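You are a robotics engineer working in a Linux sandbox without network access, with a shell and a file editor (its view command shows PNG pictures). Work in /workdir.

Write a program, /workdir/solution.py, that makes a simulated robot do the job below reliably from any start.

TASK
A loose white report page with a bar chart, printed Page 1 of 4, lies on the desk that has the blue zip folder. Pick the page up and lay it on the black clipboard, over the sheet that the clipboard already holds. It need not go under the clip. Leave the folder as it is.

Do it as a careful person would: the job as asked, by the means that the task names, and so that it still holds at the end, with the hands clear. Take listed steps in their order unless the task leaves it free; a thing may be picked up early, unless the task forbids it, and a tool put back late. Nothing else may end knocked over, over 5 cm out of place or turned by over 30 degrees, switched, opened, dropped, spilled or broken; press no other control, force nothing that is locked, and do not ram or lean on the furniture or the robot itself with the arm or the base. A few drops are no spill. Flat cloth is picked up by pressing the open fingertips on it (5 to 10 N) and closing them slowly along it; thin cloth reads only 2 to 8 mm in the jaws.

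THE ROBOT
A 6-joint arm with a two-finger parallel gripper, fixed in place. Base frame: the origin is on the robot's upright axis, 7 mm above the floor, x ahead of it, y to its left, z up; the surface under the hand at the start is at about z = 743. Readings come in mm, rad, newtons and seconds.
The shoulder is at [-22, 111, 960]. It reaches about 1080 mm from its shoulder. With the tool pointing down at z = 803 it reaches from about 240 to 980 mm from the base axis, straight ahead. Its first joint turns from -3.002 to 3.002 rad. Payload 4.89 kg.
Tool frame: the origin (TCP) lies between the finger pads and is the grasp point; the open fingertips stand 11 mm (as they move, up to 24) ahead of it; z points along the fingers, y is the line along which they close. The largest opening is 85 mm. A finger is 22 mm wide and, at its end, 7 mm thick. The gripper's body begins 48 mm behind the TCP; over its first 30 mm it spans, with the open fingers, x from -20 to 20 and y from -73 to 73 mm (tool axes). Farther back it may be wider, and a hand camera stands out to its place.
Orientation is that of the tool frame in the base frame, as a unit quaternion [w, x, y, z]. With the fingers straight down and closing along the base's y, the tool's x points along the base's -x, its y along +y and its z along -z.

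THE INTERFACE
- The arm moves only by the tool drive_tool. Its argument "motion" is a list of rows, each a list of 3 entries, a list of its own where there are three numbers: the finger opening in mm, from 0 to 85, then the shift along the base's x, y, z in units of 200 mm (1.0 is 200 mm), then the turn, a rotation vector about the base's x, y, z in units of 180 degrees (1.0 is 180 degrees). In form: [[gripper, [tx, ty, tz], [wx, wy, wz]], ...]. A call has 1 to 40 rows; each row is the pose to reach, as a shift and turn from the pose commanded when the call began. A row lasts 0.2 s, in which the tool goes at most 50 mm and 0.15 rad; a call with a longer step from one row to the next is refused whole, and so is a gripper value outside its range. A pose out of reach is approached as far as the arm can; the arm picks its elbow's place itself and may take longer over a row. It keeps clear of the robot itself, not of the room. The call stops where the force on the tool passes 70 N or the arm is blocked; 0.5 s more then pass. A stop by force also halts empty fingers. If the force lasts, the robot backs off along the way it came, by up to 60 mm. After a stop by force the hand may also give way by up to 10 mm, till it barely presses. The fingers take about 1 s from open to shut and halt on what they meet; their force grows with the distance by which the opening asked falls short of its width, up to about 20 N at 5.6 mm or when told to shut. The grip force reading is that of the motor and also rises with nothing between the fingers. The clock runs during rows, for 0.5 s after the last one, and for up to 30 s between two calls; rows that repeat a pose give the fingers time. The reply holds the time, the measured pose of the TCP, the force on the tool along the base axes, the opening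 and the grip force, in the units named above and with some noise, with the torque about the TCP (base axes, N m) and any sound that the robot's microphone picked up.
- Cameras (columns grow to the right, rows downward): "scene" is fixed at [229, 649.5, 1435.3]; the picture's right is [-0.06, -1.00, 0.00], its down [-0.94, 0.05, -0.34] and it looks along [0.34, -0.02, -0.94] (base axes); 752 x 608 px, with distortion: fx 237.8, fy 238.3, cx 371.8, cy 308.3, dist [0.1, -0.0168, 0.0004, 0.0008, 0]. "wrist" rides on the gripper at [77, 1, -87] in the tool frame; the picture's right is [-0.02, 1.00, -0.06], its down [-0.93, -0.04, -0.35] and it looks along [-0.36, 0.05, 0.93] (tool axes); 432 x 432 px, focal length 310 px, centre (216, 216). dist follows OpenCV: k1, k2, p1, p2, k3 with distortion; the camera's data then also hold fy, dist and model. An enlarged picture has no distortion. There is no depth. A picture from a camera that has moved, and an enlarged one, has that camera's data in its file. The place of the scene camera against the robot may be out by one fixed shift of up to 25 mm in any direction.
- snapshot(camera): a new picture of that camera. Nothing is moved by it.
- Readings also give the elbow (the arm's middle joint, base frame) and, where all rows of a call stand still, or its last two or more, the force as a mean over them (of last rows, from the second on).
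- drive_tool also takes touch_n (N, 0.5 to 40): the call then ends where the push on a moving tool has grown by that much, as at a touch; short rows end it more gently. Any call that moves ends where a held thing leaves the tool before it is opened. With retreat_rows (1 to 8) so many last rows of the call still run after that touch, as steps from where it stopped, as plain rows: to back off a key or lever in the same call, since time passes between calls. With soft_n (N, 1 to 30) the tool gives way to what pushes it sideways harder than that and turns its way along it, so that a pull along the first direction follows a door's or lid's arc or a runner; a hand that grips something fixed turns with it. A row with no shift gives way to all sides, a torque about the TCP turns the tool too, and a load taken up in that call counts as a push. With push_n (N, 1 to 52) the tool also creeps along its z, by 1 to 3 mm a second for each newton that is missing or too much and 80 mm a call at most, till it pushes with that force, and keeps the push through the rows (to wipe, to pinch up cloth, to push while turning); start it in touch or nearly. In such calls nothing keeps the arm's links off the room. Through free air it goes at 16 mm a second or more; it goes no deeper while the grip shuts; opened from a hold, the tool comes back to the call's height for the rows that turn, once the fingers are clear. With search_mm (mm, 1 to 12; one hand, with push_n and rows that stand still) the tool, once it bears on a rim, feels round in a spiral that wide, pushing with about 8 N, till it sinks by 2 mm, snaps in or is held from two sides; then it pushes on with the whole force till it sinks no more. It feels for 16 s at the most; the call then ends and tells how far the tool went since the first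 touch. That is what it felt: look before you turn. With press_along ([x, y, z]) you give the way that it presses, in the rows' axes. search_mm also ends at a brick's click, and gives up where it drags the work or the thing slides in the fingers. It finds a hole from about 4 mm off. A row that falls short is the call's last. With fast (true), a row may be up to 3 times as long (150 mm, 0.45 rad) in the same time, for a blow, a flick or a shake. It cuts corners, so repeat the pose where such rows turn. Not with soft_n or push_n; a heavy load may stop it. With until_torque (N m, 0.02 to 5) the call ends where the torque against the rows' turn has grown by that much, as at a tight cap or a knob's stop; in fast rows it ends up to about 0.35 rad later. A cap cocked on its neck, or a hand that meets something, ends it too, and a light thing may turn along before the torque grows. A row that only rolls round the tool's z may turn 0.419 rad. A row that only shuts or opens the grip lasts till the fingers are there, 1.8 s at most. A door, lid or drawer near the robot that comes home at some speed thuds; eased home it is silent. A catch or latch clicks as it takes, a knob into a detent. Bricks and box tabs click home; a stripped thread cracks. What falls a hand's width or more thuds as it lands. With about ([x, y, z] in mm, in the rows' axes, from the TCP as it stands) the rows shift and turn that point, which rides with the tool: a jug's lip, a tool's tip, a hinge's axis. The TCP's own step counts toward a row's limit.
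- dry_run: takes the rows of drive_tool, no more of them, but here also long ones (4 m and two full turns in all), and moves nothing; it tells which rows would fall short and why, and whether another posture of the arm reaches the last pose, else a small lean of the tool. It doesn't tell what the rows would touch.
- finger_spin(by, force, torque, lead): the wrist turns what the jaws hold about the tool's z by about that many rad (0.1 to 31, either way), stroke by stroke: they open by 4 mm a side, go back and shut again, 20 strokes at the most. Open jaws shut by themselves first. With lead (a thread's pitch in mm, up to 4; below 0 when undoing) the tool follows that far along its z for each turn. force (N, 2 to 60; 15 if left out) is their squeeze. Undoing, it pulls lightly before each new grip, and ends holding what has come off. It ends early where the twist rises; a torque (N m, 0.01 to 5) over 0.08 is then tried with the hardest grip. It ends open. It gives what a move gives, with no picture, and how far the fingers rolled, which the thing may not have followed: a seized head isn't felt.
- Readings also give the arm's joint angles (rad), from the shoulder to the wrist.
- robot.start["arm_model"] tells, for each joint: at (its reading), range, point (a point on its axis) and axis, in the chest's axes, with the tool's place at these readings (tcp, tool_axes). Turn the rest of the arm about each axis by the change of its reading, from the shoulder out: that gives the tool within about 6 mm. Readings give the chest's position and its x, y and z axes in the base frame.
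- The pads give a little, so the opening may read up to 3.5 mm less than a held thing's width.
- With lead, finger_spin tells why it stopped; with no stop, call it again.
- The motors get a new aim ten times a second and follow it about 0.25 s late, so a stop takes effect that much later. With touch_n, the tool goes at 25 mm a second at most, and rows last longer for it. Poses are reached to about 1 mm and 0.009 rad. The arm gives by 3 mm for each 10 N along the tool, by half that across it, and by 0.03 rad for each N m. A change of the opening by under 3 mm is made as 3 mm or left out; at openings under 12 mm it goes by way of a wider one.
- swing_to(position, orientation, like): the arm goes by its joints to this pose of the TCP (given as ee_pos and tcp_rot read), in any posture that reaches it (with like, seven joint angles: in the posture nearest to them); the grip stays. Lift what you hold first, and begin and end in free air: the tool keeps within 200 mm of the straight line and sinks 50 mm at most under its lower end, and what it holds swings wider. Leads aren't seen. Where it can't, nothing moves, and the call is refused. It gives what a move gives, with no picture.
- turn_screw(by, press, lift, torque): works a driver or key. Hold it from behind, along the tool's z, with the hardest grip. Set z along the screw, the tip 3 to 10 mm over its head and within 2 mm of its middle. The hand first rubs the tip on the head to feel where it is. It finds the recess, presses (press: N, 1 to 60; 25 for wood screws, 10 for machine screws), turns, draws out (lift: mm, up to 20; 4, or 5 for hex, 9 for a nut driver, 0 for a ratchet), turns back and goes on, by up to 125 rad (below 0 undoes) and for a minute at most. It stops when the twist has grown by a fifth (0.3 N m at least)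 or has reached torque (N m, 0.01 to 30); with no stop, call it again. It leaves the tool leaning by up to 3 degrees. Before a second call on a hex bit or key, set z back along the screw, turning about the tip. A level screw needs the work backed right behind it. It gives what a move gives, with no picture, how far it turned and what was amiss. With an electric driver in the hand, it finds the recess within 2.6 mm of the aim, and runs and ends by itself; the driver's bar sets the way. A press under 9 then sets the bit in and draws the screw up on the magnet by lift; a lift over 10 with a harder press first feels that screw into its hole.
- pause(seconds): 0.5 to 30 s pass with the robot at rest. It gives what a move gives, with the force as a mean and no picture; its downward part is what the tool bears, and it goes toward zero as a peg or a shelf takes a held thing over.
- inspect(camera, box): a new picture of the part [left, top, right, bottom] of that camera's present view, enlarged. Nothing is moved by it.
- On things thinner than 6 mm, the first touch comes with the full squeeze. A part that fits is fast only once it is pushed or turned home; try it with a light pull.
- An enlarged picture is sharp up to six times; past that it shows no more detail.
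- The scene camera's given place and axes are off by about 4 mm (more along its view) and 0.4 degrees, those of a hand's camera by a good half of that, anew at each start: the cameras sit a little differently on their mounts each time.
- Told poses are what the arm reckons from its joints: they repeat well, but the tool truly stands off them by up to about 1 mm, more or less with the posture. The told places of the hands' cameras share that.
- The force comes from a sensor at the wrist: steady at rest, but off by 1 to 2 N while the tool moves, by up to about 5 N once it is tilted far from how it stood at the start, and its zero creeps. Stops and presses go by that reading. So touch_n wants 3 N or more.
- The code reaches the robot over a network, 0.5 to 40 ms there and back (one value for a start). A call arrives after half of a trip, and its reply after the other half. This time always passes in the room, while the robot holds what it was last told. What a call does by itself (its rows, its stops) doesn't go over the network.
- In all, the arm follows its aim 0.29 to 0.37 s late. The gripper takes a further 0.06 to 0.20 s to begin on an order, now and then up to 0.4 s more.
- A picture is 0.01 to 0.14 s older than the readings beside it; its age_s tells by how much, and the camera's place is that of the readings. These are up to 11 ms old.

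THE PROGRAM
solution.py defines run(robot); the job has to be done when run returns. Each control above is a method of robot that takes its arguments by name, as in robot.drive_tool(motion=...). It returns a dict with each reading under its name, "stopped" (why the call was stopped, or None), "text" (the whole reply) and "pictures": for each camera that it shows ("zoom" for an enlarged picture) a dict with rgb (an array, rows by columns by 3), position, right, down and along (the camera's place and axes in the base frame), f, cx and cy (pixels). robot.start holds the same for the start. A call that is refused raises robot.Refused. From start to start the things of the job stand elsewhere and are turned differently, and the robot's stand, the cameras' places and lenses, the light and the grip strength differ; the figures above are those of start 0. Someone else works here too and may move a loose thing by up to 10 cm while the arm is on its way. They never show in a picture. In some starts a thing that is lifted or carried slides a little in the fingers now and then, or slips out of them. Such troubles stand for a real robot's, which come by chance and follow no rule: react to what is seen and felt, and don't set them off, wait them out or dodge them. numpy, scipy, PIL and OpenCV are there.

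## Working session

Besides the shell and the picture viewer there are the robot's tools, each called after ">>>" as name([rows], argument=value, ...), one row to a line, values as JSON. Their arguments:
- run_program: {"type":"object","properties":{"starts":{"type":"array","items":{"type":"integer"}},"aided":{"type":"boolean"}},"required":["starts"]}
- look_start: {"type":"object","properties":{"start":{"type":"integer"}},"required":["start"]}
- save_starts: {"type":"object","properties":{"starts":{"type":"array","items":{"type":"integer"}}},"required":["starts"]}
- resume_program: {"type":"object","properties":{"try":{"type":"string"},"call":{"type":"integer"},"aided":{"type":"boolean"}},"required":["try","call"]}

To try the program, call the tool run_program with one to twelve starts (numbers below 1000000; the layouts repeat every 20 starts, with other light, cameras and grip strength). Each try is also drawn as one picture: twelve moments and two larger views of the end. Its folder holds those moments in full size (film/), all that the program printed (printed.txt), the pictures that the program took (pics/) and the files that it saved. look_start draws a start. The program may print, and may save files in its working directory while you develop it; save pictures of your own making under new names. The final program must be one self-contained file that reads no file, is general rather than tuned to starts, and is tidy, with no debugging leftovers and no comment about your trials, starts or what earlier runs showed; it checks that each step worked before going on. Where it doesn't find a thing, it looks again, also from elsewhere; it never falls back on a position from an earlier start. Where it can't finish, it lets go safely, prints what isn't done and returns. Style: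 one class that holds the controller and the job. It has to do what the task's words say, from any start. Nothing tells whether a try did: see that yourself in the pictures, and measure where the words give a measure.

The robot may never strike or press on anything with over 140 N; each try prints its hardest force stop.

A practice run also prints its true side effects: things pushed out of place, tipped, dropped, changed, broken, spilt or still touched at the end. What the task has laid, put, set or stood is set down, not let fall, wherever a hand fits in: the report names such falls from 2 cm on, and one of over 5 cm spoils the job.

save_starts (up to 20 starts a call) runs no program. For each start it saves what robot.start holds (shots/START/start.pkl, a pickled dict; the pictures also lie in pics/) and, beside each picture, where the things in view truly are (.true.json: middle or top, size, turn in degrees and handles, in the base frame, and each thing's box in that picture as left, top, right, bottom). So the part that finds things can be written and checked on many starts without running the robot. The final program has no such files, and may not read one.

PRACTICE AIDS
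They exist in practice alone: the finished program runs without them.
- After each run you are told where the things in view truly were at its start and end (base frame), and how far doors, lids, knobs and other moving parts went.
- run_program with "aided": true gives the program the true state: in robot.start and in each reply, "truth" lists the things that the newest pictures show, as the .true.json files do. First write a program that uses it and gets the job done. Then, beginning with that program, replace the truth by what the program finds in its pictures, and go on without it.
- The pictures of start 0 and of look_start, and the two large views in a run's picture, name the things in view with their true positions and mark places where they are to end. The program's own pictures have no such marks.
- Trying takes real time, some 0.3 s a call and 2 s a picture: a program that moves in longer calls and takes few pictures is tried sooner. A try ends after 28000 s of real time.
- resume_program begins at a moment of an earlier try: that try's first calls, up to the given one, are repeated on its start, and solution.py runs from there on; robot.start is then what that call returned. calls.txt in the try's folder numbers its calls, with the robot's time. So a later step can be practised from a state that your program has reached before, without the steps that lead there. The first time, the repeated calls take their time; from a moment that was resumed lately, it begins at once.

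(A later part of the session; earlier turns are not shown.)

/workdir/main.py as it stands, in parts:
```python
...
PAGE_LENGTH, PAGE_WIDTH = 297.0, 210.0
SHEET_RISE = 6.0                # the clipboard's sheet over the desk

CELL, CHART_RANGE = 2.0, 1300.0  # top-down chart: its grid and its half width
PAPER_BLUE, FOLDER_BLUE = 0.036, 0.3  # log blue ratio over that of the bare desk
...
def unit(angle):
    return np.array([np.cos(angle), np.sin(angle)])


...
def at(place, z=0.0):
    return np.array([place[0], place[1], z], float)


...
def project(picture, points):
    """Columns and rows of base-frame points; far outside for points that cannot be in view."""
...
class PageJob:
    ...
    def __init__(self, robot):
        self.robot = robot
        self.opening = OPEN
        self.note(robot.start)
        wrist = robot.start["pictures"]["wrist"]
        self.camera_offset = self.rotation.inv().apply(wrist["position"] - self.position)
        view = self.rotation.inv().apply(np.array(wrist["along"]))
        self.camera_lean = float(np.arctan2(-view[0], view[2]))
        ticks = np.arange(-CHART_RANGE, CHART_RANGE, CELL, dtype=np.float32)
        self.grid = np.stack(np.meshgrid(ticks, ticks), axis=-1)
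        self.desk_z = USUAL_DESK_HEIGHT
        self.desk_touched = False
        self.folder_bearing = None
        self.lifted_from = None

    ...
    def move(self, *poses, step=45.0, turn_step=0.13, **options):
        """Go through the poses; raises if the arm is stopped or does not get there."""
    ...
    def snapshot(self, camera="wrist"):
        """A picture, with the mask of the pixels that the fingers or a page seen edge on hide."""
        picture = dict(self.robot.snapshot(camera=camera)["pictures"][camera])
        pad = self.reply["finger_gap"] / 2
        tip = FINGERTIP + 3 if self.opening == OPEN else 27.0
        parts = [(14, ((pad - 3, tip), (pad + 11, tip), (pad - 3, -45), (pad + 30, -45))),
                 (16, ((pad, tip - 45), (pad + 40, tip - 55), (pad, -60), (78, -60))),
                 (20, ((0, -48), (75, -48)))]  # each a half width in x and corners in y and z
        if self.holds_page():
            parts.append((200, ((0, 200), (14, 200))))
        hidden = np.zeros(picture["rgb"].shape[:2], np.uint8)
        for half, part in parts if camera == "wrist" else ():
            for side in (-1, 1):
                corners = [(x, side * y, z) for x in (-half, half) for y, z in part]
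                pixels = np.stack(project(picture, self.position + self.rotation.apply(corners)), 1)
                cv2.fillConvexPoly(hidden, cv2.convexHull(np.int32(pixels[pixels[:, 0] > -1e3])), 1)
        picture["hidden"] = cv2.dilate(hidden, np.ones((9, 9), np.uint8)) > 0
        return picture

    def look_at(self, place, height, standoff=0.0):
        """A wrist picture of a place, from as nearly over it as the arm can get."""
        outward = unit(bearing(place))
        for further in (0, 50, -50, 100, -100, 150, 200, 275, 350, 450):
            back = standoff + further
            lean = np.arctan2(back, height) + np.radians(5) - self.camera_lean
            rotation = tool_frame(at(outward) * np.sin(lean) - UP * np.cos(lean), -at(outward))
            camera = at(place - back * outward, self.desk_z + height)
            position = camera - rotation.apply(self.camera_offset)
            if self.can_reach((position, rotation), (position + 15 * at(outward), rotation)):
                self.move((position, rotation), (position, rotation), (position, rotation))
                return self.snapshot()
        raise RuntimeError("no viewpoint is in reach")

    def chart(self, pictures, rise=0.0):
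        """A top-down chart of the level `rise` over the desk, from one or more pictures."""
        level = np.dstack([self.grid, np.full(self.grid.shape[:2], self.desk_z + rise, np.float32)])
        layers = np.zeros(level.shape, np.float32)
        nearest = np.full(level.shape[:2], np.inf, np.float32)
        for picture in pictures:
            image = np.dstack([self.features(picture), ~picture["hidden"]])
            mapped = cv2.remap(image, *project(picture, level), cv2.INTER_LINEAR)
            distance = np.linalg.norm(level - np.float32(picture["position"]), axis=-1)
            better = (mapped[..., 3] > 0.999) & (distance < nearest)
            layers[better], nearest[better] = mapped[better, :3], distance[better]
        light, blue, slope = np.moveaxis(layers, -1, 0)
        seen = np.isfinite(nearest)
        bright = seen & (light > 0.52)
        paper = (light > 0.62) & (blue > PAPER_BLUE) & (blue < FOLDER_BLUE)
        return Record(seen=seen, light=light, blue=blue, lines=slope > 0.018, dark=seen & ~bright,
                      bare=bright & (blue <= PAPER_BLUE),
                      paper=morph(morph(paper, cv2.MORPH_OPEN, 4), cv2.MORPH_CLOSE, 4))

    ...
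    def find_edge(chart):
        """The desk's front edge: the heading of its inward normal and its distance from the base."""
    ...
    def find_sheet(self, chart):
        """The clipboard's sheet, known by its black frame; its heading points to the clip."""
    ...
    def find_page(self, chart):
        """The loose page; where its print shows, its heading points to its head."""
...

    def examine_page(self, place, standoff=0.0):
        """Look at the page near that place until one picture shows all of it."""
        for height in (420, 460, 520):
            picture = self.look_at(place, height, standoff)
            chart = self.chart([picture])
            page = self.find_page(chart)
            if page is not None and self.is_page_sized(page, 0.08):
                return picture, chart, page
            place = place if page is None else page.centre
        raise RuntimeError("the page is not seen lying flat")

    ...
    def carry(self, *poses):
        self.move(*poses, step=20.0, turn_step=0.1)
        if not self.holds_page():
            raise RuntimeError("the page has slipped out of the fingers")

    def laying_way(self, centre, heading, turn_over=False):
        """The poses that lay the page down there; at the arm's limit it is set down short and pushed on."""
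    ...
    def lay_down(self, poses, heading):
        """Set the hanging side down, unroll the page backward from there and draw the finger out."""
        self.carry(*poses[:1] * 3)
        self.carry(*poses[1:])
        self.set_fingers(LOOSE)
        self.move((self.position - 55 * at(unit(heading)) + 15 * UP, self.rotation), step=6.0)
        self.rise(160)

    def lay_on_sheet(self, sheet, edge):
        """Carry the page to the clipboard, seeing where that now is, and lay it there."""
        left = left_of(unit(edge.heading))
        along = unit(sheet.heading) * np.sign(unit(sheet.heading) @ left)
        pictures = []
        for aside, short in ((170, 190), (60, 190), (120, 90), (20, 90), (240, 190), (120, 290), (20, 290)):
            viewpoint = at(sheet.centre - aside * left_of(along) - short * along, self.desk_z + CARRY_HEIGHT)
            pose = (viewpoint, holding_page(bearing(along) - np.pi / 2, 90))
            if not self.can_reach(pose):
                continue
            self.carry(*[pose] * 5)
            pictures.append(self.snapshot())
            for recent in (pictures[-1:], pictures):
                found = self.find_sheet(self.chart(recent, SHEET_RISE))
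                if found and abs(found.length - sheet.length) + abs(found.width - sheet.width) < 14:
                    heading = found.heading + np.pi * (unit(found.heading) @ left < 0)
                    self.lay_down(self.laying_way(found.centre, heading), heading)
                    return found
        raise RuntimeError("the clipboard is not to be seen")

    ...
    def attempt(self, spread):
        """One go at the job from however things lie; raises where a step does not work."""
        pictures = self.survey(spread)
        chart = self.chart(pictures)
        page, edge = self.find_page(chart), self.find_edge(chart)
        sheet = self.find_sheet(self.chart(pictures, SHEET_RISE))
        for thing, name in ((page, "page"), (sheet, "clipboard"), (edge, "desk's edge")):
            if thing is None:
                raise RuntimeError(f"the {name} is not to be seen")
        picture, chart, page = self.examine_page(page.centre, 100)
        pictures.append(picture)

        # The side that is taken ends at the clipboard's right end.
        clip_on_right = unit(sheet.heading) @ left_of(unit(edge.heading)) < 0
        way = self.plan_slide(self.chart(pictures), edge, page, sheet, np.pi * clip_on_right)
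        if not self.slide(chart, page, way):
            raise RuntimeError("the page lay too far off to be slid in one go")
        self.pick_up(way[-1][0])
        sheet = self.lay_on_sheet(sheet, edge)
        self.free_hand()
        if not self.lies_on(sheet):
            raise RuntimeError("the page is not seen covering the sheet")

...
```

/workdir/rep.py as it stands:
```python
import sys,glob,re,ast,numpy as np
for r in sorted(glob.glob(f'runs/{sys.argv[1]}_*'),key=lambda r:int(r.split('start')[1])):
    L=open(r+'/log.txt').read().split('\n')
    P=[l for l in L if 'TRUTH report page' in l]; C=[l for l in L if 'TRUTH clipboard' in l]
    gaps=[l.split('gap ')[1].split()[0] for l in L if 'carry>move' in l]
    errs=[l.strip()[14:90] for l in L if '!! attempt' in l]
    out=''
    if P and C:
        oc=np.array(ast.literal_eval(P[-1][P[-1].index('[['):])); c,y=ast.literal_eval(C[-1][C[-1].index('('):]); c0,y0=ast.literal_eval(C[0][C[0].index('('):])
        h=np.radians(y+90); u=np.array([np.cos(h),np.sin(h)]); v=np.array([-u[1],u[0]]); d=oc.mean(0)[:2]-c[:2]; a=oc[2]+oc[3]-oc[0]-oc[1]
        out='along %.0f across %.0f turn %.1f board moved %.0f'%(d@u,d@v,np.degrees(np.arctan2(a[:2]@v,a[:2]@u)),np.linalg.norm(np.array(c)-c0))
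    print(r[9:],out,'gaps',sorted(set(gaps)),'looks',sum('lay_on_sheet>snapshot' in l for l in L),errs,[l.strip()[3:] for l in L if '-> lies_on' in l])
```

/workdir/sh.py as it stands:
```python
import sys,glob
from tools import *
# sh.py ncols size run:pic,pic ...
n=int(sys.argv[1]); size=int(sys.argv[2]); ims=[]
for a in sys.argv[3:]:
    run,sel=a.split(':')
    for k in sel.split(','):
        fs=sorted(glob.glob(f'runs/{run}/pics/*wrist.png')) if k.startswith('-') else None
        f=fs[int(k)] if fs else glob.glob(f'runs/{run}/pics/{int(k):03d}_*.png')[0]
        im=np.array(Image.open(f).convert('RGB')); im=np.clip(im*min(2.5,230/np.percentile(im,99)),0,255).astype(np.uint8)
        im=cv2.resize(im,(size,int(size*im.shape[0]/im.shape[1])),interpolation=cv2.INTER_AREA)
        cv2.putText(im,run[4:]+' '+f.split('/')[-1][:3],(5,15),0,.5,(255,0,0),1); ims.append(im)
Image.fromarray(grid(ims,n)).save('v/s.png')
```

>>> run_program(starts=[113,116,118,102,108,115,117,119,126,130], aided=true)

```text
start 113: the program ran to its end; ended at 95 s after 58 calls; force stops 0; side effects: none; picture: runs/012_start113/film.png
truly, at the start (base frame, mm): report page middle [560.0, 684.0, 755.0], its own corners [[381.0, 654.0, 755.0], [529.0, 505.0, 756.0], [740.0, 714.0, 755.0], [592.0, 863.0, 756.0]], 100% lying open; clipboard middle [-14.0, 733.0, 763.0], turned -128.0 degrees
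truly, at the end (base frame, mm): report page middle [-20.0, 727.0, 761.0], its own corners [[-73.0, 901.0, 758.0], [-202.0, 736.0, 759.0], [31.0, 554.0, 775.0], [160.0, 720.0, 777.0]], 100% lying open; clipboard middle [-14.0, 733.0, 763.0], turned -128.0 degrees; zip tail tape middle [57.0, 873.0, 760.0], turned to -0.0 degrees (shut -60.0, open 60.0); zip end tab middle [48.0, 885.0, 757.0], turned to 0.0 degrees (shut -80.0, open 80.0)
truly, parts that move: folder cover turns from 0 (shut) to 180 (open) degrees: -0 at the start, -0 to -0 on the way, -0 at the end; work desk cable flap turns from 0 (shut) to 92 (open) degrees: 92 at the start, 92 to 92 on the way, 92 at the end; zip tail tape turns from -60 (shut) to 60 (open) degrees: -0 at the start, -0 to -0 on the way, -0 at the end; zip end tab turns from -80 (shut) to 80 (open) degrees: 0 at the start, 0 to 0 on the way, 0 at the end
Done: the page lies on the clipboard's sheet.

start 116: the program ran to its end; ended at 94 s after 56 calls; force stops 0; side effects: none; picture: runs/012_start116/film.png
truly, at the start (base frame, mm): report page middle [569.0, 650.0, 745.0], its own corners [[391.0, 612.0, 745.0], [545.0, 470.0, 745.0], [747.0, 688.0, 745.0], [592.0, 830.0, 745.0]], 100% lying open; clipboard middle [17.0, 623.0, 752.0], turned -131.0 degrees
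truly, at the end (base frame, mm): report page middle [10.0, 616.0, 751.0], its own corners [[-37.0, 792.0, 748.0], [-171.0, 630.0, 748.0], [56.0, 442.0, 766.0], [190.0, 603.0, 766.0]], 100% lying open; clipboard middle [17.0, 623.0, 752.0], turned -131.0 degrees; zip tail tape middle [57.0, 816.0, 750.0], turned to -0.0 degrees (shut -60.0, open 60.0); zip end tab middle [48.0, 828.0, 746.0], turned to 0.0 degrees (shut -80.0, open 80.0)
truly, parts that move: folder cover turns from 0 (shut) to 180 (open) degrees: -0 at the start, -0 to -0 on the way, -0 at the end; work desk cable flap turns from 0 (shut) to 92 (open) degrees: 92 at the start, 92 to 92 on the way, 92 at the end; zip tail tape turns from -60 (shut) to 60 (open) degrees: -0 at the start, -0 to -0 on the way, -0 at the end; zip end tab turns from -80 (shut) to 80 (open) degrees: 0 at the start, 0 to 0 on the way, 0 at the end
Done: the page lies on the clipboard's sheet.

start 118: the program ran to its end; ended at 89 s after 56 calls; force stops 0; side effects: none; picture: runs/012_start118/film.png
truly, at the start (base frame, mm): report page middle [668.0, 579.0, 752.0], its own corners [[487.0, 565.0, 753.0], [621.0, 404.0, 753.0], [850.0, 593.0, 752.0], [715.0, 755.0, 753.0]], 100% lying open; clipboard middle [198.0, 542.0, 761.0], turned 59.0 degrees
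truly, at the end (base frame, mm): report page middle [202.0, 520.0, 758.0], its own corners [[288.0, 360.0, 756.0], [382.0, 547.0, 756.0], [118.0, 679.0, 774.0], [23.0, 492.0, 767.0]], 100% lying open; clipboard middle [198.0, 542.0, 761.0], turned 59.0 degrees; zip tail tape middle [183.0, 811.0, 757.0], turned to -0.0 degrees (shut -60.0, open 60.0); zip end tab middle [175.0, 825.0, 754.0], turned to 0.0 degrees (shut -80.0, open 80.0)
truly, parts that move: folder cover turns from 0 (shut) to 180 (open) degrees: -0 at the start, -0 to -0 on the way, -0 at the end; work desk cable flap turns from 0 (shut) to 92 (open) degrees: 92 at the start, 92 to 92 on the way, 92 at the end; zip tail tape turns from -60 (shut) to 60 (open) degrees: -0 at the start, -0 to -0 on the way, -0 at the end; zip end tab turns from -80 (shut) to 80 (open) degrees: 0 at the start, 0 to 0 on the way, 0 at the end
Done: the page lies on the clipboard's sheet.

start 102: the program ran to its end; ended at 93 s after 59 calls; force stops 0; side effects: none; picture: runs/012_start102/film.png
truly, at the start (base frame, mm): report page middle [600.0, 668.0, 749.0], its own corners [[420.0, 640.0, 749.0], [566.0, 489.0, 749.0], [780.0, 695.0, 749.0], [634.0, 846.0, 749.0]], 100% lying open; clipboard middle [86.0, 652.0, 757.0], turned 45.0 degrees; zip tail tape middle [99.0, 863.0, 754.0], turned to -0.0 degrees (shut -60.0, open 60.0); zip end tab middle [90.0, 876.0, 750.0], turned to 0.0 degrees (shut -80.0, open 80.0)
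truly, at the end (base frame, mm): report page middle [97.0, 640.0, 754.0], its own corners [[128.0, 461.0, 752.0], [276.0, 610.0, 752.0], [66.0, 818.0, 767.0], [-82.0, 669.0, 767.0]], 100% lying open; clipboard middle [86.0, 652.0, 757.0], turned 45.0 degrees; zip tail tape middle [99.0, 863.0, 754.0], turned to -0.0 degrees (shut -60.0, open 60.0); zip end tab middle [90.0, 876.0, 750.0], turned to 0.0 degrees (shut -80.0, open 80.0)
truly, parts that move: zip tail tape turns from -60 (shut) to 60 (open) degrees: -0 at the start, -0 to -0 on the way, -0 at the end; zip end tab turns from -80 (shut) to 80 (open) degrees: 0 at the start, 0 to 0 on the way, 0 at the end; folder cover turns from 0 (shut) to 180 (open) degrees: -0 at the start, -0 to -0 on the way, -0 at the end; work desk cable flap turns from 0 (shut) to 92 (open) degrees: 92 at the start, 92 to 92 on the way, 92 at the end
Done: the page lies on the clipboard's sheet.

start 108: the program ran to its end; ended at 94 s after 55 calls; force stops 0; side effects: none; picture: runs/012_start108/film.png
truly, at the start (base frame, mm): report page middle [746.0, 544.0, 750.0], its own corners [[564.0, 544.0, 750.0], [685.0, 372.0, 750.0], [928.0, 543.0, 750.0], [807.0, 715.0, 750.0]], 100% lying open; clipboard middle [240.0, 616.0, 757.0], turned -145.0 degrees; zip end tab middle [274.0, 827.0, 751.0], turned to 0.0 degrees (shut -80.0, open 80.0); folder cover middle [525.0, 816.0, 773.0], turned to -0.0 degrees (shut 0.0, open 180.0); zip folder middle [520.0, 823.0, 760.0], turned -50.0 degrees
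truly, at the end (base frame, mm): report page middle [235.0, 619.0, 756.0], its own corners [[243.0, 801.0, 753.0], [67.0, 687.0, 753.0], [227.0, 439.0, 769.0], [403.0, 553.0, 772.0]], 100% lying open; clipboard middle [240.0, 616.0, 757.0], turned -145.0 degrees; zip tail tape middle [281.0, 813.0, 755.0], turned to -0.0 degrees (shut -60.0, open 60.0); zip end tab middle [274.0, 827.0, 751.0], turned to 0.0 degrees (shut -80.0, open 80.0)
truly, parts that move: zip end tab turns from -80 (shut) to 80 (open) degrees: 0 at the start, 0 to 0 on the way, 0 at the end; folder cover turns from 0 (shut) to 180 (open) degrees: -0 at the start, -0 to -0 on the way, -0 at the end; work desk cable flap turns from 0 (shut) to 92 (open) degrees: 92 at the start, 92 to 92 on the way, 92 at the end; zip tail tape turns from -60 (shut) to 60 (open) degrees: -0 at the start, -0 to -0 on the way, -0 at the end
Done: the page lies on the clipboard's sheet.

start 115: the program ran to its end; ended at 93 s after 55 calls; force stops 0; side effects: none; picture: runs/012_start115/film.png
truly, at the start (base frame, mm): report page middle [544.0, 723.0, 743.0], its own corners [[366.0, 687.0, 743.0], [518.0, 543.0, 743.0], [722.0, 759.0, 743.0], [570.0, 903.0, 743.0]], 100% lying open; clipboard middle [91.0, 606.0, 751.0], turned -145.0 degrees
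truly, at the end (base frame, mm): report page middle [94.0, 607.0, 749.0], its own corners [[91.0, 789.0, 746.0], [-79.0, 665.0, 747.0], [94.0, 428.0, 768.0], [264.0, 551.0, 766.0]], 100% lying open; clipboard middle [91.0, 606.0, 751.0], turned -145.0 degrees; zip tail tape middle [35.0, 895.0, 748.0], turned to -0.0 degrees (shut -60.0, open 60.0)
truly, parts that move: folder cover turns from 0 (shut) to 180 (open) degrees: -0 at the start, -0 to -0 on the way, -0 at the end; work desk cable flap turns from 0 (shut) to 92 (open) degrees: 92 at the start, 92 to 92 on the way, 92 at the end; zip tail tape turns from -60 (shut) to 60 (open) degrees: -0 at the start, -0 to -0 on the way, -0 at the end; zip end tab turns from -80 (shut) to 80 (open) degrees: 0 at the start, 0 to 0 on the way, 0 at the end
Done: the page lies on the clipboard's sheet.

start 117: the program ran to its end; ended at 97 s after 56 calls; force stops 0; side effects: none; picture: runs/012_start117/film.png
truly, at the start (base frame, mm): report page middle [628.0, 640.0, 742.0], its own corners [[447.0, 623.0, 742.0], [584.0, 464.0, 742.0], [809.0, 658.0, 742.0], [672.0, 817.0, 742.0]], 100% lying open; clipboard middle [108.0, 633.0, 749.0], turned -133.0 degrees
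truly, at the end (base frame, mm): report page middle [104.0, 637.0, 748.0], its own corners [[73.0, 816.0, 745.0], [-75.0, 666.0, 745.0], [135.0, 458.0, 761.0], [283.0, 608.0, 763.0]], 100% lying open; clipboard middle [108.0, 633.0, 749.0], turned -133.0 degrees; zip tail tape middle [139.0, 864.0, 747.0], turned to -0.0 degrees (shut -60.0, open 60.0); zip end tab middle [131.0, 877.0, 743.0], turned to 0.0 degrees (shut -80.0, open 80.0)
truly, parts that move: folder cover turns from 0 (shut) to 180 (open) degrees: -0 at the start, -0 to -0 on the way, -0 at the end; work desk cable flap turns from 0 (shut) to 92 (open) degrees: 81.3 at the start, 81.3 to 81.3 on the way, 81.3 at the end; zip tail tape turns from -60 (shut) to 60 (open) degrees: -0 at the start, -0 to -0 on the way, -0 at the end; zip end tab turns from -80 (shut) to 80 (open) degrees: 0 at the start, 0 to 0 on the way, 0 at the end
Done: the page lies on the clipboard's sheet.

start 119: the program ran to its end; ended at 90 s after 56 calls; force stops 0; side effects: none; picture: runs/012_start119/film.png
truly, at the start (base frame, mm): report page middle [599.0, 685.0, 753.0], its own corners [[421.0, 646.0, 753.0], [576.0, 504.0, 753.0], [776.0, 724.0, 752.0], [621.0, 865.0, 753.0]], 100% lying open; clipboard middle [233.0, 479.0, 760.0], turned 49.0 degrees
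truly, at the end (base frame, mm): report page middle [235.0, 473.0, 758.0], its own corners [[277.0, 297.0, 756.0], [416.0, 455.0, 756.0], [194.0, 649.0, 774.0], [55.0, 491.0, 773.0]], 100% lying open; clipboard middle [233.0, 479.0, 760.0], turned 49.0 degrees
truly, parts that move: folder cover turns from 0 (shut) to 180 (open) degrees: -0 at the start, -0 to -0 on the way, -0 at the end; work desk cable flap turns from 0 (shut) to 92 (open) degrees: 92 at the start, 92 to 92 on the way, 92 at the end; zip end tab turns from -80 (shut) to 80 (open) degrees: 0 at the start, 0 to 0 on the way, 0 at the end
Done: the page lies on the clipboard's sheet.

start 126: the program ran to its end; ended at 93 s after 60 calls; force stops 0; side effects: none; picture: runs/012_start126/film.png
truly, at the start (base frame, mm): report page middle [584.0, 714.0, 760.0], its own corners [[406.0, 676.0, 760.0], [560.0, 534.0, 760.0], [761.0, 752.0, 759.0], [607.0, 894.0, 760.0]], 100% lying open; clipboard middle [21.0, 675.0, 768.0], turned 72.0 degrees
truly, at the end (base frame, mm): report page middle [37.0, 671.0, 765.0], its own corners [[147.0, 527.0, 763.0], [210.0, 727.0, 763.0], [-73.0, 815.0, 778.0], [-135.0, 614.0, 777.0]], 100% lying open; clipboard middle [21.0, 675.0, 768.0], turned 72.0 degrees; zip tail tape middle [72.0, 879.0, 765.0], turned to -0.0 degrees (shut -60.0, open 60.0); zip end tab middle [62.0, 891.0, 761.0], turned to 0.0 degrees (shut -80.0, open 80.0)
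truly, parts that move: folder cover turns from 0 (shut) to 180 (open) degrees: -0 at the start, -0 to -0 on the way, -0 at the end; work desk cable flap turns from 0 (shut) to 92 (open) degrees: 92 at the start, 92 to 92 on the way, 92 at the end; zip tail tape turns from -60 (shut) to 60 (open) degrees: -0 at the start, -0 to -0 on the way, -0 at the end; zip end tab turns from -80 (shut) to 80 (open) degrees: 0 at the start, 0 to 0 on the way, 0 at the end
Done: the page lies on the clipboard's sheet.

start 130: the program ran to its end; ended at 95 s after 57 calls; force stops 0; side effects: none; picture: runs/012_start130/film.png
truly, at the start (base frame, mm): report page middle [569.0, 621.0, 757.0], its own corners [[388.0, 602.0, 757.0], [527.0, 444.0, 757.0], [750.0, 639.0, 757.0], [612.0, 797.0, 757.0]], 100% lying open; clipboard middle [34.0, 636.0, 764.0], turned -138.0 degrees
truly, at the end (base frame, mm): report page middle [29.0, 644.0, 762.0], its own corners [[9.0, 824.0, 760.0], [-148.0, 685.0, 760.0], [48.0, 464.0, 777.0], [205.0, 604.0, 777.0]], 100% lying open; clipboard middle [34.0, 636.0, 764.0], turned -138.0 degrees; zip tail tape middle [78.0, 840.0, 762.0], turned to -0.0 degrees (shut -60.0, open 60.0); zip end tab middle [70.0, 853.0, 758.0], turned to 0.0 degrees (shut -80.0, open 80.0)
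truly, parts that move: folder cover turns from 0 (shut) to 180 (open) degrees: -0 at the start, -0 to -0 on the way, -0 at the end; work desk cable flap turns from 0 (shut) to 92 (open) degrees: 92 at the start, 92 to 92 on the way, 92 at the end; zip tail tape turns from -60 (shut) to 60 (open) degrees: -0 at the start, -0 to -0 on the way, -0 at the end; zip end tab turns from -80 (shut) to 80 (open) degrees: 0 at the start, 0 to 0 on the way, 0 at the end
Done: the page lies on the clipboard's sheet.
```

```bash
cd /workdir && python rep.py 012; python err.py 012
```

```text
start102 along -17 across 1 turn 0.3 board moved 0 gaps ['1.2'] looks 2 [] ['lies_on True']
start108 along -6 across -2 turn -2.2 board moved 0 gaps ['1.2'] looks 1 [] ['lies_on True']
start113 along -2 across -8 turn 0.1 board moved 0 gaps ['1.1'] looks 1 [] ['lies_on True']
start115 along -1 across 3 turn 1.1 board moved 0 gaps ['1.1'] looks 1 [] ['lies_on True']
start116 along -2 across -10 turn 1.3 board moved 0 gaps ['1.1', '1.5'] looks 1 [] ['lies_on True']
start117 along -6 across 0 turn -1.7 board moved 0 gaps ['1.1'] looks 1 [] ['lies_on True']
start118 along -16 across 17 turn 4.5 board moved 0 gaps ['1.2'] looks 1 [] ['lies_on True']
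start119 along -6 across 3 turn -0.1 board moved 0 gaps ['1.2'] looks 1 [] ['lies_on True']
start126 along -17 across -1 turn 0.8 board moved 0 gaps ['1.2'] looks 2 [] ['lies_on True']
start130 along -10 across 1 turn -0.4 board moved 0 gaps ['1.3'] looks 1 [] ['lies_on True']
start102 (lat -2 tilt -0.5 dz -6) (lat -2 tilt -0.3 dz 19) (lat -1 tilt -1.4 dz 14) sheet 1 -2 sheet -3 1 end -11 1 clip 1
start108 (lat -2 tilt -0.3 dz -7) (lat -2 tilt -0.8 dz 14) (lat -3 tilt -1.1 dz 12) sheet -3 -1 sheet 1 4 end 0 2 clip -1
start113 (lat -7 tilt -0.3 dz -4) (lat -8 tilt -0.3 dz 15) (lat -8 tilt -0.5 dz 13) sheet -2 -2 sheet -3 2 end -4 8 clip -1
start115 (lat 3 tilt -0.3 dz -3) (lat 4 tilt 0.3 dz 17) (lat 2 tilt -2.2 dz 15) sheet 5 2 sheet -1 -2 end -5 -3 clip -1
start116 (lat -3 tilt -0.3 dz -5) (lat -3 tilt 0.5 dz 16) (lat -3 tilt 0.5 dz 13) sheet -3 -4 sheet -3 3 end -4 10 clip -1
start117 (lat -2 tilt -0.3 dz -6) (lat -2 tilt -1.1 dz 14) (lat -2 tilt -1.1 dz 11) sheet -2 -0 sheet 1 2 end -0 -0 clip -1
start118 (lat -4 tilt 0.0 dz -10) (lat -4 tilt 0.0 dz 18) (lat -3 tilt -1.6 dz 10) sheet -3 -1 sheet -4 5 end -10 17 clip 1
start119 (lat -3 tilt -0.3 dz -5) (lat -2 tilt -0.5 dz 11) (lat -2 tilt -1.1 dz 9) sheet -3 2 sheet -0 2 end 0 3 clip 1
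start126 (lat -1 tilt -0.5 dz -5) (lat -0 tilt -0.3 dz 19) (lat -0 tilt -0.8 dz 15) sheet 3 -3 sheet -4 -2 end -11 -1 clip 1
start130 (lat 4 tilt -0.3 dz -11) (lat 3 tilt 0.3 dz 15) (lat 3 tilt -0.3 dz 12) sheet 0 3 sheet 5 -0 end 4 -1 clip -1
```

```bash
cd /workdir; grep -A32 "pick_up>examine_page>look_at>snapshot" runs/012_start118/log.txt | cut -c1-190; python sh.py 4 360 012_start118:-3,-2,-1 012_start116:-2,-1 012_start102:-3,-2,-1
```

```text
38 attempt>pick_up>examine_page>look_at>snapshot snapshot wrist
  -> find_page {'centre': [533.9, 151.0], 'heading': 43.0, 'light': 1.2, 'length': 297.3, 'width': 214.9, 'whole': 1.0, 'framed': 0.0, 'face_up': 1.0}
  -> find_edge {'heading': 43.7, 'distance': 396.5}
39 attempt>pick_up>move drive_tool 17 t 52.9 [396.0, 23.0, 747.0] F [1.8, 3.3, -4.2] gap 56.4 
40 attempt>pick_up>move drive_tool 6 t 54.8 [437.0, 60.0, 749.0] F [0.7, 2.4, -4.7] gap 56.4 
41 attempt>pick_up>set_fingers drive_tool 5 t 57.8 [436.0, 60.0, 749.0] F [0.2, 2.3, -4.6] gap 1.2 
   TRUTH report page ([529.0, 150.0, 751.0], 0) [[349.0, 127.0, 746.0], [491.0, -27.0, 745.0], [709.0, 174.0, 751.0], [567.0, 328.0, 752.0]]
42 attempt>pick_up>carry>move drive_tool 22 t 62.8 [598.0, 210.0, 1062.0] F [0.7, 1.9, -1.1] gap 1.2 
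   TRUTH report page ([609.0, 224.0, 934.0], 0) [[518.0, 284.0, 1080.0], [666.0, 135.0, 1080.0], [695.0, 160.0, 788.0], [539.0, 300.0, 785.0]]
43 attempt>lay_on_sheet>can_reach dry True
44 attempt>lay_on_sheet>carry>move drive_tool 25 t 68.4 [457.0, 586.0, 1151.0] F [0.5, 0.1, 0.9] gap 1.2 
   TRUTH report page ([446.0, 578.0, 1022.0], 0) [[363.0, 639.0, 1172.0], [543.0, 531.0, 1168.0], [528.0, 517.0, 872.0], [345.0, 619.0, 876.0]]
45 attempt>lay_on_sheet>snapshot snapshot wrist
  -> find_sheet {'centre': [204.0, 532.0], 'heading': 149.4, 'light': 1.2, 'length': 320.3, 'width': 226.8, 'whole': 1.0, 'framed': 1.0, 'dark_share': 0.2}
46 attempt>lay_on_sheet>laying_way>can_reach dry True
47 attempt>lay_on_sheet>lay_down>carry>move drive_tool 22 t 73.6 [87.0, 601.0, 1056.0] F [-1.2, -2.7, 2.7] gap 1.2 
   TRUTH report page ([54.0, 622.0, 941.0], 0) [[49.0, 499.0, 1066.0], [146.0, 684.0, 1072.0], [94.0, 728.0, 801.0], [1.0, 540.0, 790.0]]
48 attempt>lay_on_sheet>lay_down>carry>move drive_tool 21 t 78.4 [309.0, 470.0, 796.0] F [-1.1, -1.6, 2.6] gap 1.2 
   TRUTH report page ([202.0, 520.0, 765.0], 0) [[274.0, 367.0, 806.0], [367.0, 553.0, 811.0], [120.0, 678.0, 773.0], [25.0, 491.0, 765.0]]
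49 attempt>lay_on_sheet>lay_down>set_fingers drive_tool 2 t 79.9 [309.0, 469.0, 796.0] F [-1.3, -1.3, 2.0] gap 14.4 
   TRUTH report page ([201.0, 521.0, 764.0], 0) [[282.0, 363.0, 791.0], [373.0, 551.0, 800.0], [118.0, 680.0, 774.0], [23.0, 493.0, 767.0]]
50 attempt>lay_on_sheet>lay_down>move drive_tool 10 t 82.5 [357.0, 441.0, 811.0] F [-1.5, -1.7, 3.3] gap 14.4 
   TRUTH report page ([202.0, 520.0, 758.0], 0) [[288.0, 360.0, 756.0], [382.0, 547.0, 756.0], [118.0, 679.0, 774.0], [23.0, 492.0, 767.0]]
51 attempt>lay_on_sheet>lay_down>rise>move drive_tool 4 t 83.9 [356.0, 441.0, 911.0] F [-2.1, -2.5, 2.2] gap 14.4 
52 attempt>free_hand>set_fingers drive_tool 2 t 85.9 [356.0, 441.0, 911.0] F [-2.1, -2.2, 2.1] gap 85.2 
53 attempt>lies_on>look_at>can_reach dry True
54 attempt>lies_on>look_at>move drive_tool 9 t 88.3 [213.0, 575.0, 1119.0] F [-0.4, -0.8, 1.3] gap 85.2 
55 attempt>lies_on>look_at>snapshot snapshot wrist
  -> lies_on True
  -> attempt None
56  snapshot scene
```

View /workdir/v/s.png

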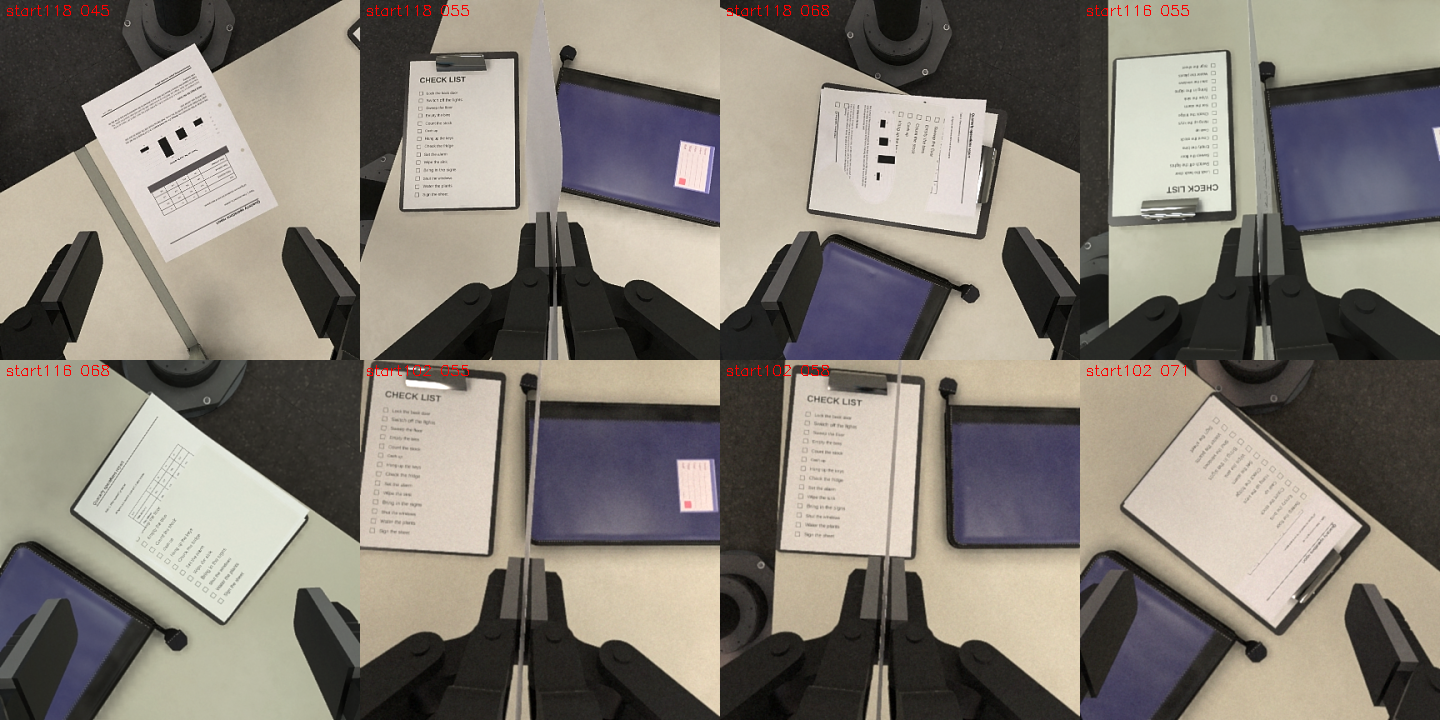

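```bash
cd /workdir && python - <<'E'
s=open('main.py').read()
def rep(a,b):
    global s
    assert s.count(a)==1,(s.count(a),a)
    s=s.replace(a,b)
rep('''        self.camera_lean = float(''','''        self.camera_error = None
        self.camera_lean = float(''')
rep('''        picture["hidden"] = cv2.dilate(hidden, np.ones((9, 9), np.uint8)) > 0
''','''        picture["hidden"] = cv2.dilate(hidden, np.ones((9, 9), np.uint8)) > 0
        if camera == "wrist" and self.camera_error is not None:
            picture["position"] = picture["position"] - self.rotation.apply(self.camera_error)
''')
rep("def look_at(self, place, height, standoff=0.0):","def look_at(self, place, height, standoff=0.0, roll=0.0):")
rep('''            camera = at(place - back * outward, self.desk_z + height)
''','''            sight = at(back * outward, -height)
            rotation = Rotation.from_rotvec(roll * sight / np.linalg.norm(sight)) * rotation
''')
rep("position = camera - rotation.apply(self.camera_offset)","position = at(place, self.desk_z) - sight - rotation.apply(self.camera_offset)")
rep('''    def examine_page(''','''    def true_camera(self, sheet):
        """Find the wrist camera's mounting error: half a roll moves what it sees by twice as much."""
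        first, second = (self.find_sheet(self.chart([self.look_at(sheet.centre, 450, roll=roll)], SHEET_RISE))
                         for roll in (1.5, -1.5))
        if first and second and np.linalg.norm(second.centre - first.centre) < 25:
            self.camera_error = self.rotation.inv().apply(at(second.centre - first.centre) / 2)

    def examine_page(''')
rep('''        picture, chart, page = self.examine_page(page.centre, 100)
''','''        if self.camera_error is None:
            self.true_camera(sheet)
        picture, chart, page = self.examine_page(page.centre, 100)
''')
rep('''        self.move(*poses, step=20.0, turn_step=0.1)
''','''        """Go through the poses with a soft start and stop, so that the page does not swing."""
        rows = self.rows(poses, step=1.0, turn_step=0.004)
        shares = (1 - np.cos(np.linspace(0, np.pi, 36))) / 2
        self.move(*[rows[round(share * (len(rows) - 1))] for share in shares])
''')
rep("self.carry(*poses[:1] * 3)","self.carry(poses[0])")
rep("self.carry(*[pose] * 5)","self.carry(pose)")
rep("self.lay_down(self.laying_way(found.centre, heading), heading)","""middle = found.centre + SHEET_SETBACK * unit(found.heading)
                    self.lay_down(self.laying_way(middle, heading), heading)""")
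rep("SHEET_RISE = 6.0                # the clipboard's sheet over the desk\n","SHEET_RISE = 6.0                # the clipboard's sheet over the desk\nSHEET_SETBACK = 7.0             # its middle from the board's, away from the clip\n")
rep("((170, 190), (60, 190),","((160, 170), (60, 170),")
open('main.py','w').write(s)
E
grep -n "camera_error" main.py
```

```text
143:        self.camera_error = None
229:        if camera == "wrist" and self.camera_error is not None:
230:            picture["position"] = picture["position"] - self.rotation.apply(self.camera_error)
432:            self.camera_error = self.rotation.inv().apply(at(second.centre - first.centre) / 2)
671:        if self.camera_error is None:
```

```bash
cd /workdir && python - <<'E'
s=open('main.py').read()
def rep(a,b):
    global s
    assert s.count(a)==1,(s.count(a),a)
    s=s.replace(a,b)
rep("self.camera_error = None","self.camera_error = np.zeros(3)")
rep('''        if camera == "wrist" and self.camera_error is not None:
            picture["position"] = picture["position"] - self.rotation.apply(self.camera_error)
''','''        picture["hand"] = self.rotation if camera == "wrist" else None
''')
rep('''            mapped = cv2.remap(image, *project(picture, level), cv2.INTER_LINEAR)
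''','''            error = 0 if picture["hand"] is None else np.float32(picture["hand"].apply(self.camera_error))
            mapped = cv2.remap(image, *project(picture, level + error), cv2.INTER_LINEAR)
''')
a=s.index("        chart = self.chart(pictures)\n        page, edge"); b=s.index("        picture, chart, page = self.examine_page(page.centre, 100)")
s=s[:a]+'''        sheet = self.find_sheet(self.chart(pictures, SHEET_RISE))
        if sheet and not self.camera_error.any():
            self.true_camera(sheet)
        chart = self.chart(pictures)
        page, edge = self.find_page(chart), self.find_edge(chart)
        for thing, name in ((page, "page"), (sheet, "clipboard"), (edge, "desk's edge")):
            if thing is None:
                raise RuntimeError(f"the {name} is not to be seen")
'''+s[b:]
open('main.py','w').write(s)
E
cat main.py dev.py > solution.py
```

```text
(no output)
```

>>> run_program(starts=[118,113,116,102,141,144], aided=true)

```text
start 118: the program ran to its end; ended at 111 s after 63 calls; force stops 0; side effects: none; picture: runs/013_start118/film.png
truly, at the start (base frame, mm): report page middle [668.0, 579.0, 752.0], its own corners [[487.0, 565.0, 753.0], [621.0, 404.0, 753.0], [850.0, 593.0, 752.0], [715.0, 755.0, 753.0]], 100% lying open; clipboard middle [198.0, 542.0, 761.0], turned 59.0 degrees
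truly, at the end (base frame, mm): report page middle [200.0, 534.0, 758.0], its own corners [[276.0, 369.0, 756.0], [381.0, 551.0, 756.0], [126.0, 699.0, 774.0], [21.0, 517.0, 772.0]], 100% lying open; clipboard middle [198.0, 542.0, 761.0], turned 59.0 degrees; zip tail tape middle [183.0, 811.0, 757.0], turned to -0.0 degrees (shut -60.0, open 60.0); zip end tab middle [175.0, 825.0, 754.0], turned to 0.0 degrees (shut -80.0, open 80.0)
truly, parts that move: zip tail tape turns from -60 (shut) to 60 (open) degrees: -0 at the start, -0 to -0 on the way, -0 at the end; zip end tab turns from -80 (shut) to 80 (open) degrees: 0 at the start, 0 to 0 on the way, 0 at the end; folder cover turns from 0 (shut) to 180 (open) degrees: -0 at the start, -0 to -0 on the way, -0 at the end; work desk cable flap turns from 0 (shut) to 92 (open) degrees: 92 at the start, 92 to 92 on the way, 92 at the end
Done: the page lies on the clipboard's sheet.

start 113: the program ran to its end; ended at 117 s after 64 calls; force stops 0; side effects: none; picture: runs/013_start113/film.png
truly, at the start (base frame, mm): report page middle [560.0, 684.0, 755.0], its own corners [[381.0, 654.0, 755.0], [529.0, 505.0, 756.0], [740.0, 714.0, 755.0], [592.0, 863.0, 756.0]], 100% lying open; clipboard middle [-14.0, 733.0, 763.0], turned -128.0 degrees
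truly, at the end (base frame, mm): report page middle [-16.0, 726.0, 761.0], its own corners [[-72.0, 899.0, 758.0], [-198.0, 731.0, 759.0], [39.0, 554.0, 776.0], [164.0, 722.0, 777.0]], 100% lying open; clipboard middle [-14.0, 733.0, 763.0], turned -128.0 degrees; zip tail tape middle [57.0, 873.0, 760.0], turned to -0.0 degrees (shut -60.0, open 60.0); zip end tab middle [48.0, 885.0, 757.0], turned to 0.0 degrees (shut -80.0, open 80.0)
truly, parts that move: zip tail tape turns from -60 (shut) to 60 (open) degrees: -0 at the start, -0 to -0 on the way, -0 at the end; zip end tab turns from -80 (shut) to 80 (open) degrees: 0 at the start, 0 to 0 on the way, 0 at the end; folder cover turns from 0 (shut) to 180 (open) degrees: -0 at the start, -0 to -0 on the way, -0 at the end; work desk cable flap turns from 0 (shut) to 92 (open) degrees: 92 at the start, 92 to 92 on the way, 92 at the end
Done: the page lies on the clipboard's sheet.

start 116: the program ran to its end; ended at 117 s after 62 calls; force stops 0; side effects: none; picture: runs/013_start116/film.png
truly, at the start (base frame, mm): report page middle [569.0, 650.0, 745.0], its own corners [[391.0, 612.0, 745.0], [545.0, 470.0, 745.0], [747.0, 688.0, 745.0], [592.0, 830.0, 745.0]], 100% lying open; clipboard middle [17.0, 623.0, 752.0], turned -131.0 degrees
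truly, at the end (base frame, mm): report page middle [20.0, 621.0, 751.0], its own corners [[-22.0, 798.0, 748.0], [-161.0, 640.0, 748.0], [61.0, 445.0, 766.0], [200.0, 603.0, 767.0]], 100% lying open; clipboard middle [18.0, 622.0, 752.0], turned -131.0 degrees; zip tail tape middle [57.0, 816.0, 750.0], turned to -0.0 degrees (shut -60.0, open 60.0); zip end tab middle [48.0, 828.0, 746.0], turned to 0.0 degrees (shut -80.0, open 80.0)
truly, parts that move: zip tail tape turns from -60 (shut) to 60 (open) degrees: -0 at the start, -0 to -0 on the way, -0 at the end; zip end tab turns from -80 (shut) to 80 (open) degrees: 0 at the start, 0 to 0 on the way, 0 at the end; folder cover turns from 0 (shut) to 180 (open) degrees: -0 at the start, -0 to -0 on the way, -0 at the end; work desk cable flap turns from 0 (shut) to 92 (open) degrees: 92 at the start, 92 to 92 on the way, 92 at the end
Done: the page lies on the clipboard's sheet.

start 102: the program ran to its end; ended at 121 s after 65 calls; force stops 0; side effects: none; picture: runs/013_start102/film.png
truly, at the start (base frame, mm): report page middle [600.0, 668.0, 749.0], its own corners [[420.0, 640.0, 749.0], [566.0, 489.0, 749.0], [780.0, 695.0, 749.0], [634.0, 846.0, 749.0]], 100% lying open; clipboard middle [86.0, 652.0, 757.0], turned 45.0 degrees; zip tail tape middle [99.0, 863.0, 754.0], turned to -0.0 degrees (shut -60.0, open 60.0); zip end tab middle [90.0, 876.0, 750.0], turned to 0.0 degrees (shut -80.0, open 80.0)
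truly, at the end (base frame, mm): report page middle [89.0, 647.0, 754.0], its own corners [[122.0, 468.0, 752.0], [269.0, 618.0, 752.0], [58.0, 825.0, 770.0], [-89.0, 675.0, 769.0]], 100% lying open; clipboard middle [86.0, 652.0, 757.0], turned 45.0 degrees; zip tail tape middle [99.0, 863.0, 754.0], turned to -0.0 degrees (shut -60.0, open 60.0); zip end tab middle [90.0, 876.0, 750.0], turned to 0.0 degrees (shut -80.0, open 80.0)
truly, parts that move: zip tail tape turns from -60 (shut) to 60 (open) degrees: -0 at the start, -0 to -0 on the way, -0 at the end; zip end tab turns from -80 (shut) to 80 (open) degrees: 0 at the start, 0 to 0 on the way, 0 at the end; folder cover turns from 0 (shut) to 180 (open) degrees: -0 at the start, -0 to -0 on the way, -0 at the end; work desk cable flap turns from 0 (shut) to 92 (open) degrees: 92 at the start, 92 to 92 on the way, 92 at the end
Done: the page lies on the clipboard's sheet.

start 141: the program ran to its end; ended at 193 s after 159 calls; force stops 0; side effects: none; picture: runs/013_start141/film.png
truly, at the start (base frame, mm): report page middle [727.0, 535.0, 751.0], its own corners [[545.0, 537.0, 752.0], [664.0, 364.0, 752.0], [909.0, 532.0, 751.0], [790.0, 705.0, 752.0]], 100% lying open; clipboard middle [225.0, 598.0, 759.0], turned -143.0 degrees; folder cover middle [510.0, 810.0, 775.0], turned to -0.0 degrees (shut 0.0, open 180.0)
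truly, at the end (base frame, mm): report page middle [228.0, 592.0, 758.0], its own corners [[224.0, 773.0, 754.0], [55.0, 648.0, 755.0], [232.0, 411.0, 772.0], [400.0, 536.0, 773.0]], 100% lying open; clipboard middle [225.0, 598.0, 759.0], turned -143.0 degrees
truly, parts that move: folder cover turns from 0 (shut) to 180 (open) degrees: -0 at the start, -0 to -0 on the way, -0 at the end; zip end tab turns from -80 (shut) to 80 (open) degrees: 0 at the start, 0 to 0 on the way, 0 at the end; zip tail tape turns from -60 (shut) to 60 (open) degrees: -0 at the start, -0 to -0 on the way, -0 at the end; work desk cable flap turns from 0 (shut) to 92 (open) degrees: 82.2 at the start, 82.2 to 82.2 on the way, 82.2 at the end
Trouble: the page is not seen covering the sheet
Trouble: the page is not to be seen
Trouble: the page is not to be seen
Trouble: the page is not to be seen
Trouble: the page is not to be seen
Trouble: the page is not to be seen
Trouble: the page is not to be seen
Trouble: the page is not to be seen
Not done: the page is not seen lying on the clipboard's sheet.

start 144: the program ran to its end; ended at 116 s after 61 calls; force stops 0; side effects: none; picture: runs/013_start144/film.png
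truly, at the start (base frame, mm): report page middle [667.0, 641.0, 756.0], its own corners [[486.0, 618.0, 756.0], [628.0, 463.0, 757.0], [847.0, 664.0, 756.0], [705.0, 819.0, 756.0]], 100% lying open; clipboard middle [207.0, 574.0, 764.0], turned -144.0 degrees
truly, at the end (base frame, mm): report page middle [206.0, 570.0, 762.0], its own corners [[200.0, 752.0, 760.0], [33.0, 625.0, 760.0], [210.0, 390.0, 779.0], [378.0, 517.0, 778.0]], 100% lying open; clipboard middle [207.0, 574.0, 764.0], turned -144.0 degrees; zip tail tape middle [171.0, 850.0, 761.0], turned to -0.0 degrees (shut -60.0, open 60.0); zip end tab middle [162.0, 862.0, 758.0], turned to 0.0 degrees (shut -80.0, open 80.0)
truly, parts that move: zip tail tape turns from -60 (shut) to 60 (open) degrees: -0 at the start, -0 to -0 on the way, -0 at the end; zip end tab turns from -80 (shut) to 80 (open) degrees: 0 at the start, 0 to 0 on the way, 0 at the end; folder cover turns from 0 (shut) to 180 (open) degrees: -0 at the start, -0 to -0 on the way, -0 at the end; work desk cable flap turns from 0 (shut) to 92 (open) degrees: 92 at the start, 92 to 92 on the way, 92 at the end
Done: the page lies on the clipboard's sheet.
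```

```bash
cd /workdir && python rep.py 013; python err.py 013
```

```text
start102 along -7 across 1 turn 0.5 board moved 0 gaps ['1.2'] looks 2 [] ['lies_on True']
start113 along 2 across -7 turn 1.2 board moved 0 gaps ['1.1'] looks 1 [] ['lies_on True']
start116 along 1 across 1 turn -0.3 board moved 1 gaps ['1.1'] looks 1 [] ['lies_on True']
start118 along -7 across 5 turn 0.9 board moved 0 gaps ['1.2'] looks 1 [] ['lies_on True']
start141 along 6 across -1 turn -0.3 board moved 0 gaps ['1.2'] looks 1 ["timeError('the page is not seen covering the sheet')", "timeError('the page is not to be seen')", "timeError('the page is not to be seen')", "timeError('the page is not to be seen')", "timeError('the page is not to be seen')", "timeError('the page is not to be seen')", "timeError('the page is not to be seen')", "timeError('the page is not to be seen')"] ['lies_on False']
start144 along 1 across -3 turn 1.1 board moved 0 gaps ['1.6'] looks 1 [] ['lies_on True']
start102 (lat -0 tilt -0.3 dz -7) (lat -0 tilt -0.3 dz 18) (lat 0 tilt -1.1 dz 14) sheet 1 -2 sheet -2 -2 sheet 1 0 sheet -1 1 end -1 1 clip 1
start113 (lat -6 tilt -0.3 dz -6) (lat -6 tilt 0.0 dz 15) (lat -6 tilt 0.0 dz 13) sheet -2 -2 sheet -3 1 sheet 2 -1 sheet -1 -1 end -8 7 clip -1
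start116 (lat -1 tilt -0.3 dz -6) (lat 0 tilt -0.3 dz 16) (lat -1 tilt -0.5 dz 13) sheet -1 -4 sheet -3 1 sheet 5 -2 sheet 1 0 end -7 -1 clip -1
start118 (lat -2 tilt -0.3 dz -8) (lat -1 tilt 0.3 dz 18) (lat -1 tilt -0.5 dz 15) sheet -3 -1 sheet -4 2 sheet 1 -2 sheet -1 3 end -1 5 clip 1
start141 (lat -1 tilt -0.3 dz -8) (lat 0 tilt -0.5 dz 16) (lat -0 tilt -1.4 dz 13) sheet 1 1 sheet -1 -1 sheet 1 3 sheet -2 3 end -12 1 clip -1
start144 (lat 1 tilt 0.0 dz -5) (lat 1 tilt 0.8 dz 15) (lat 1 tilt 0.5 dz 13) sheet 1 0 sheet 1 0 sheet 1 -1 sheet 2 0 end -7 3 clip -1
```

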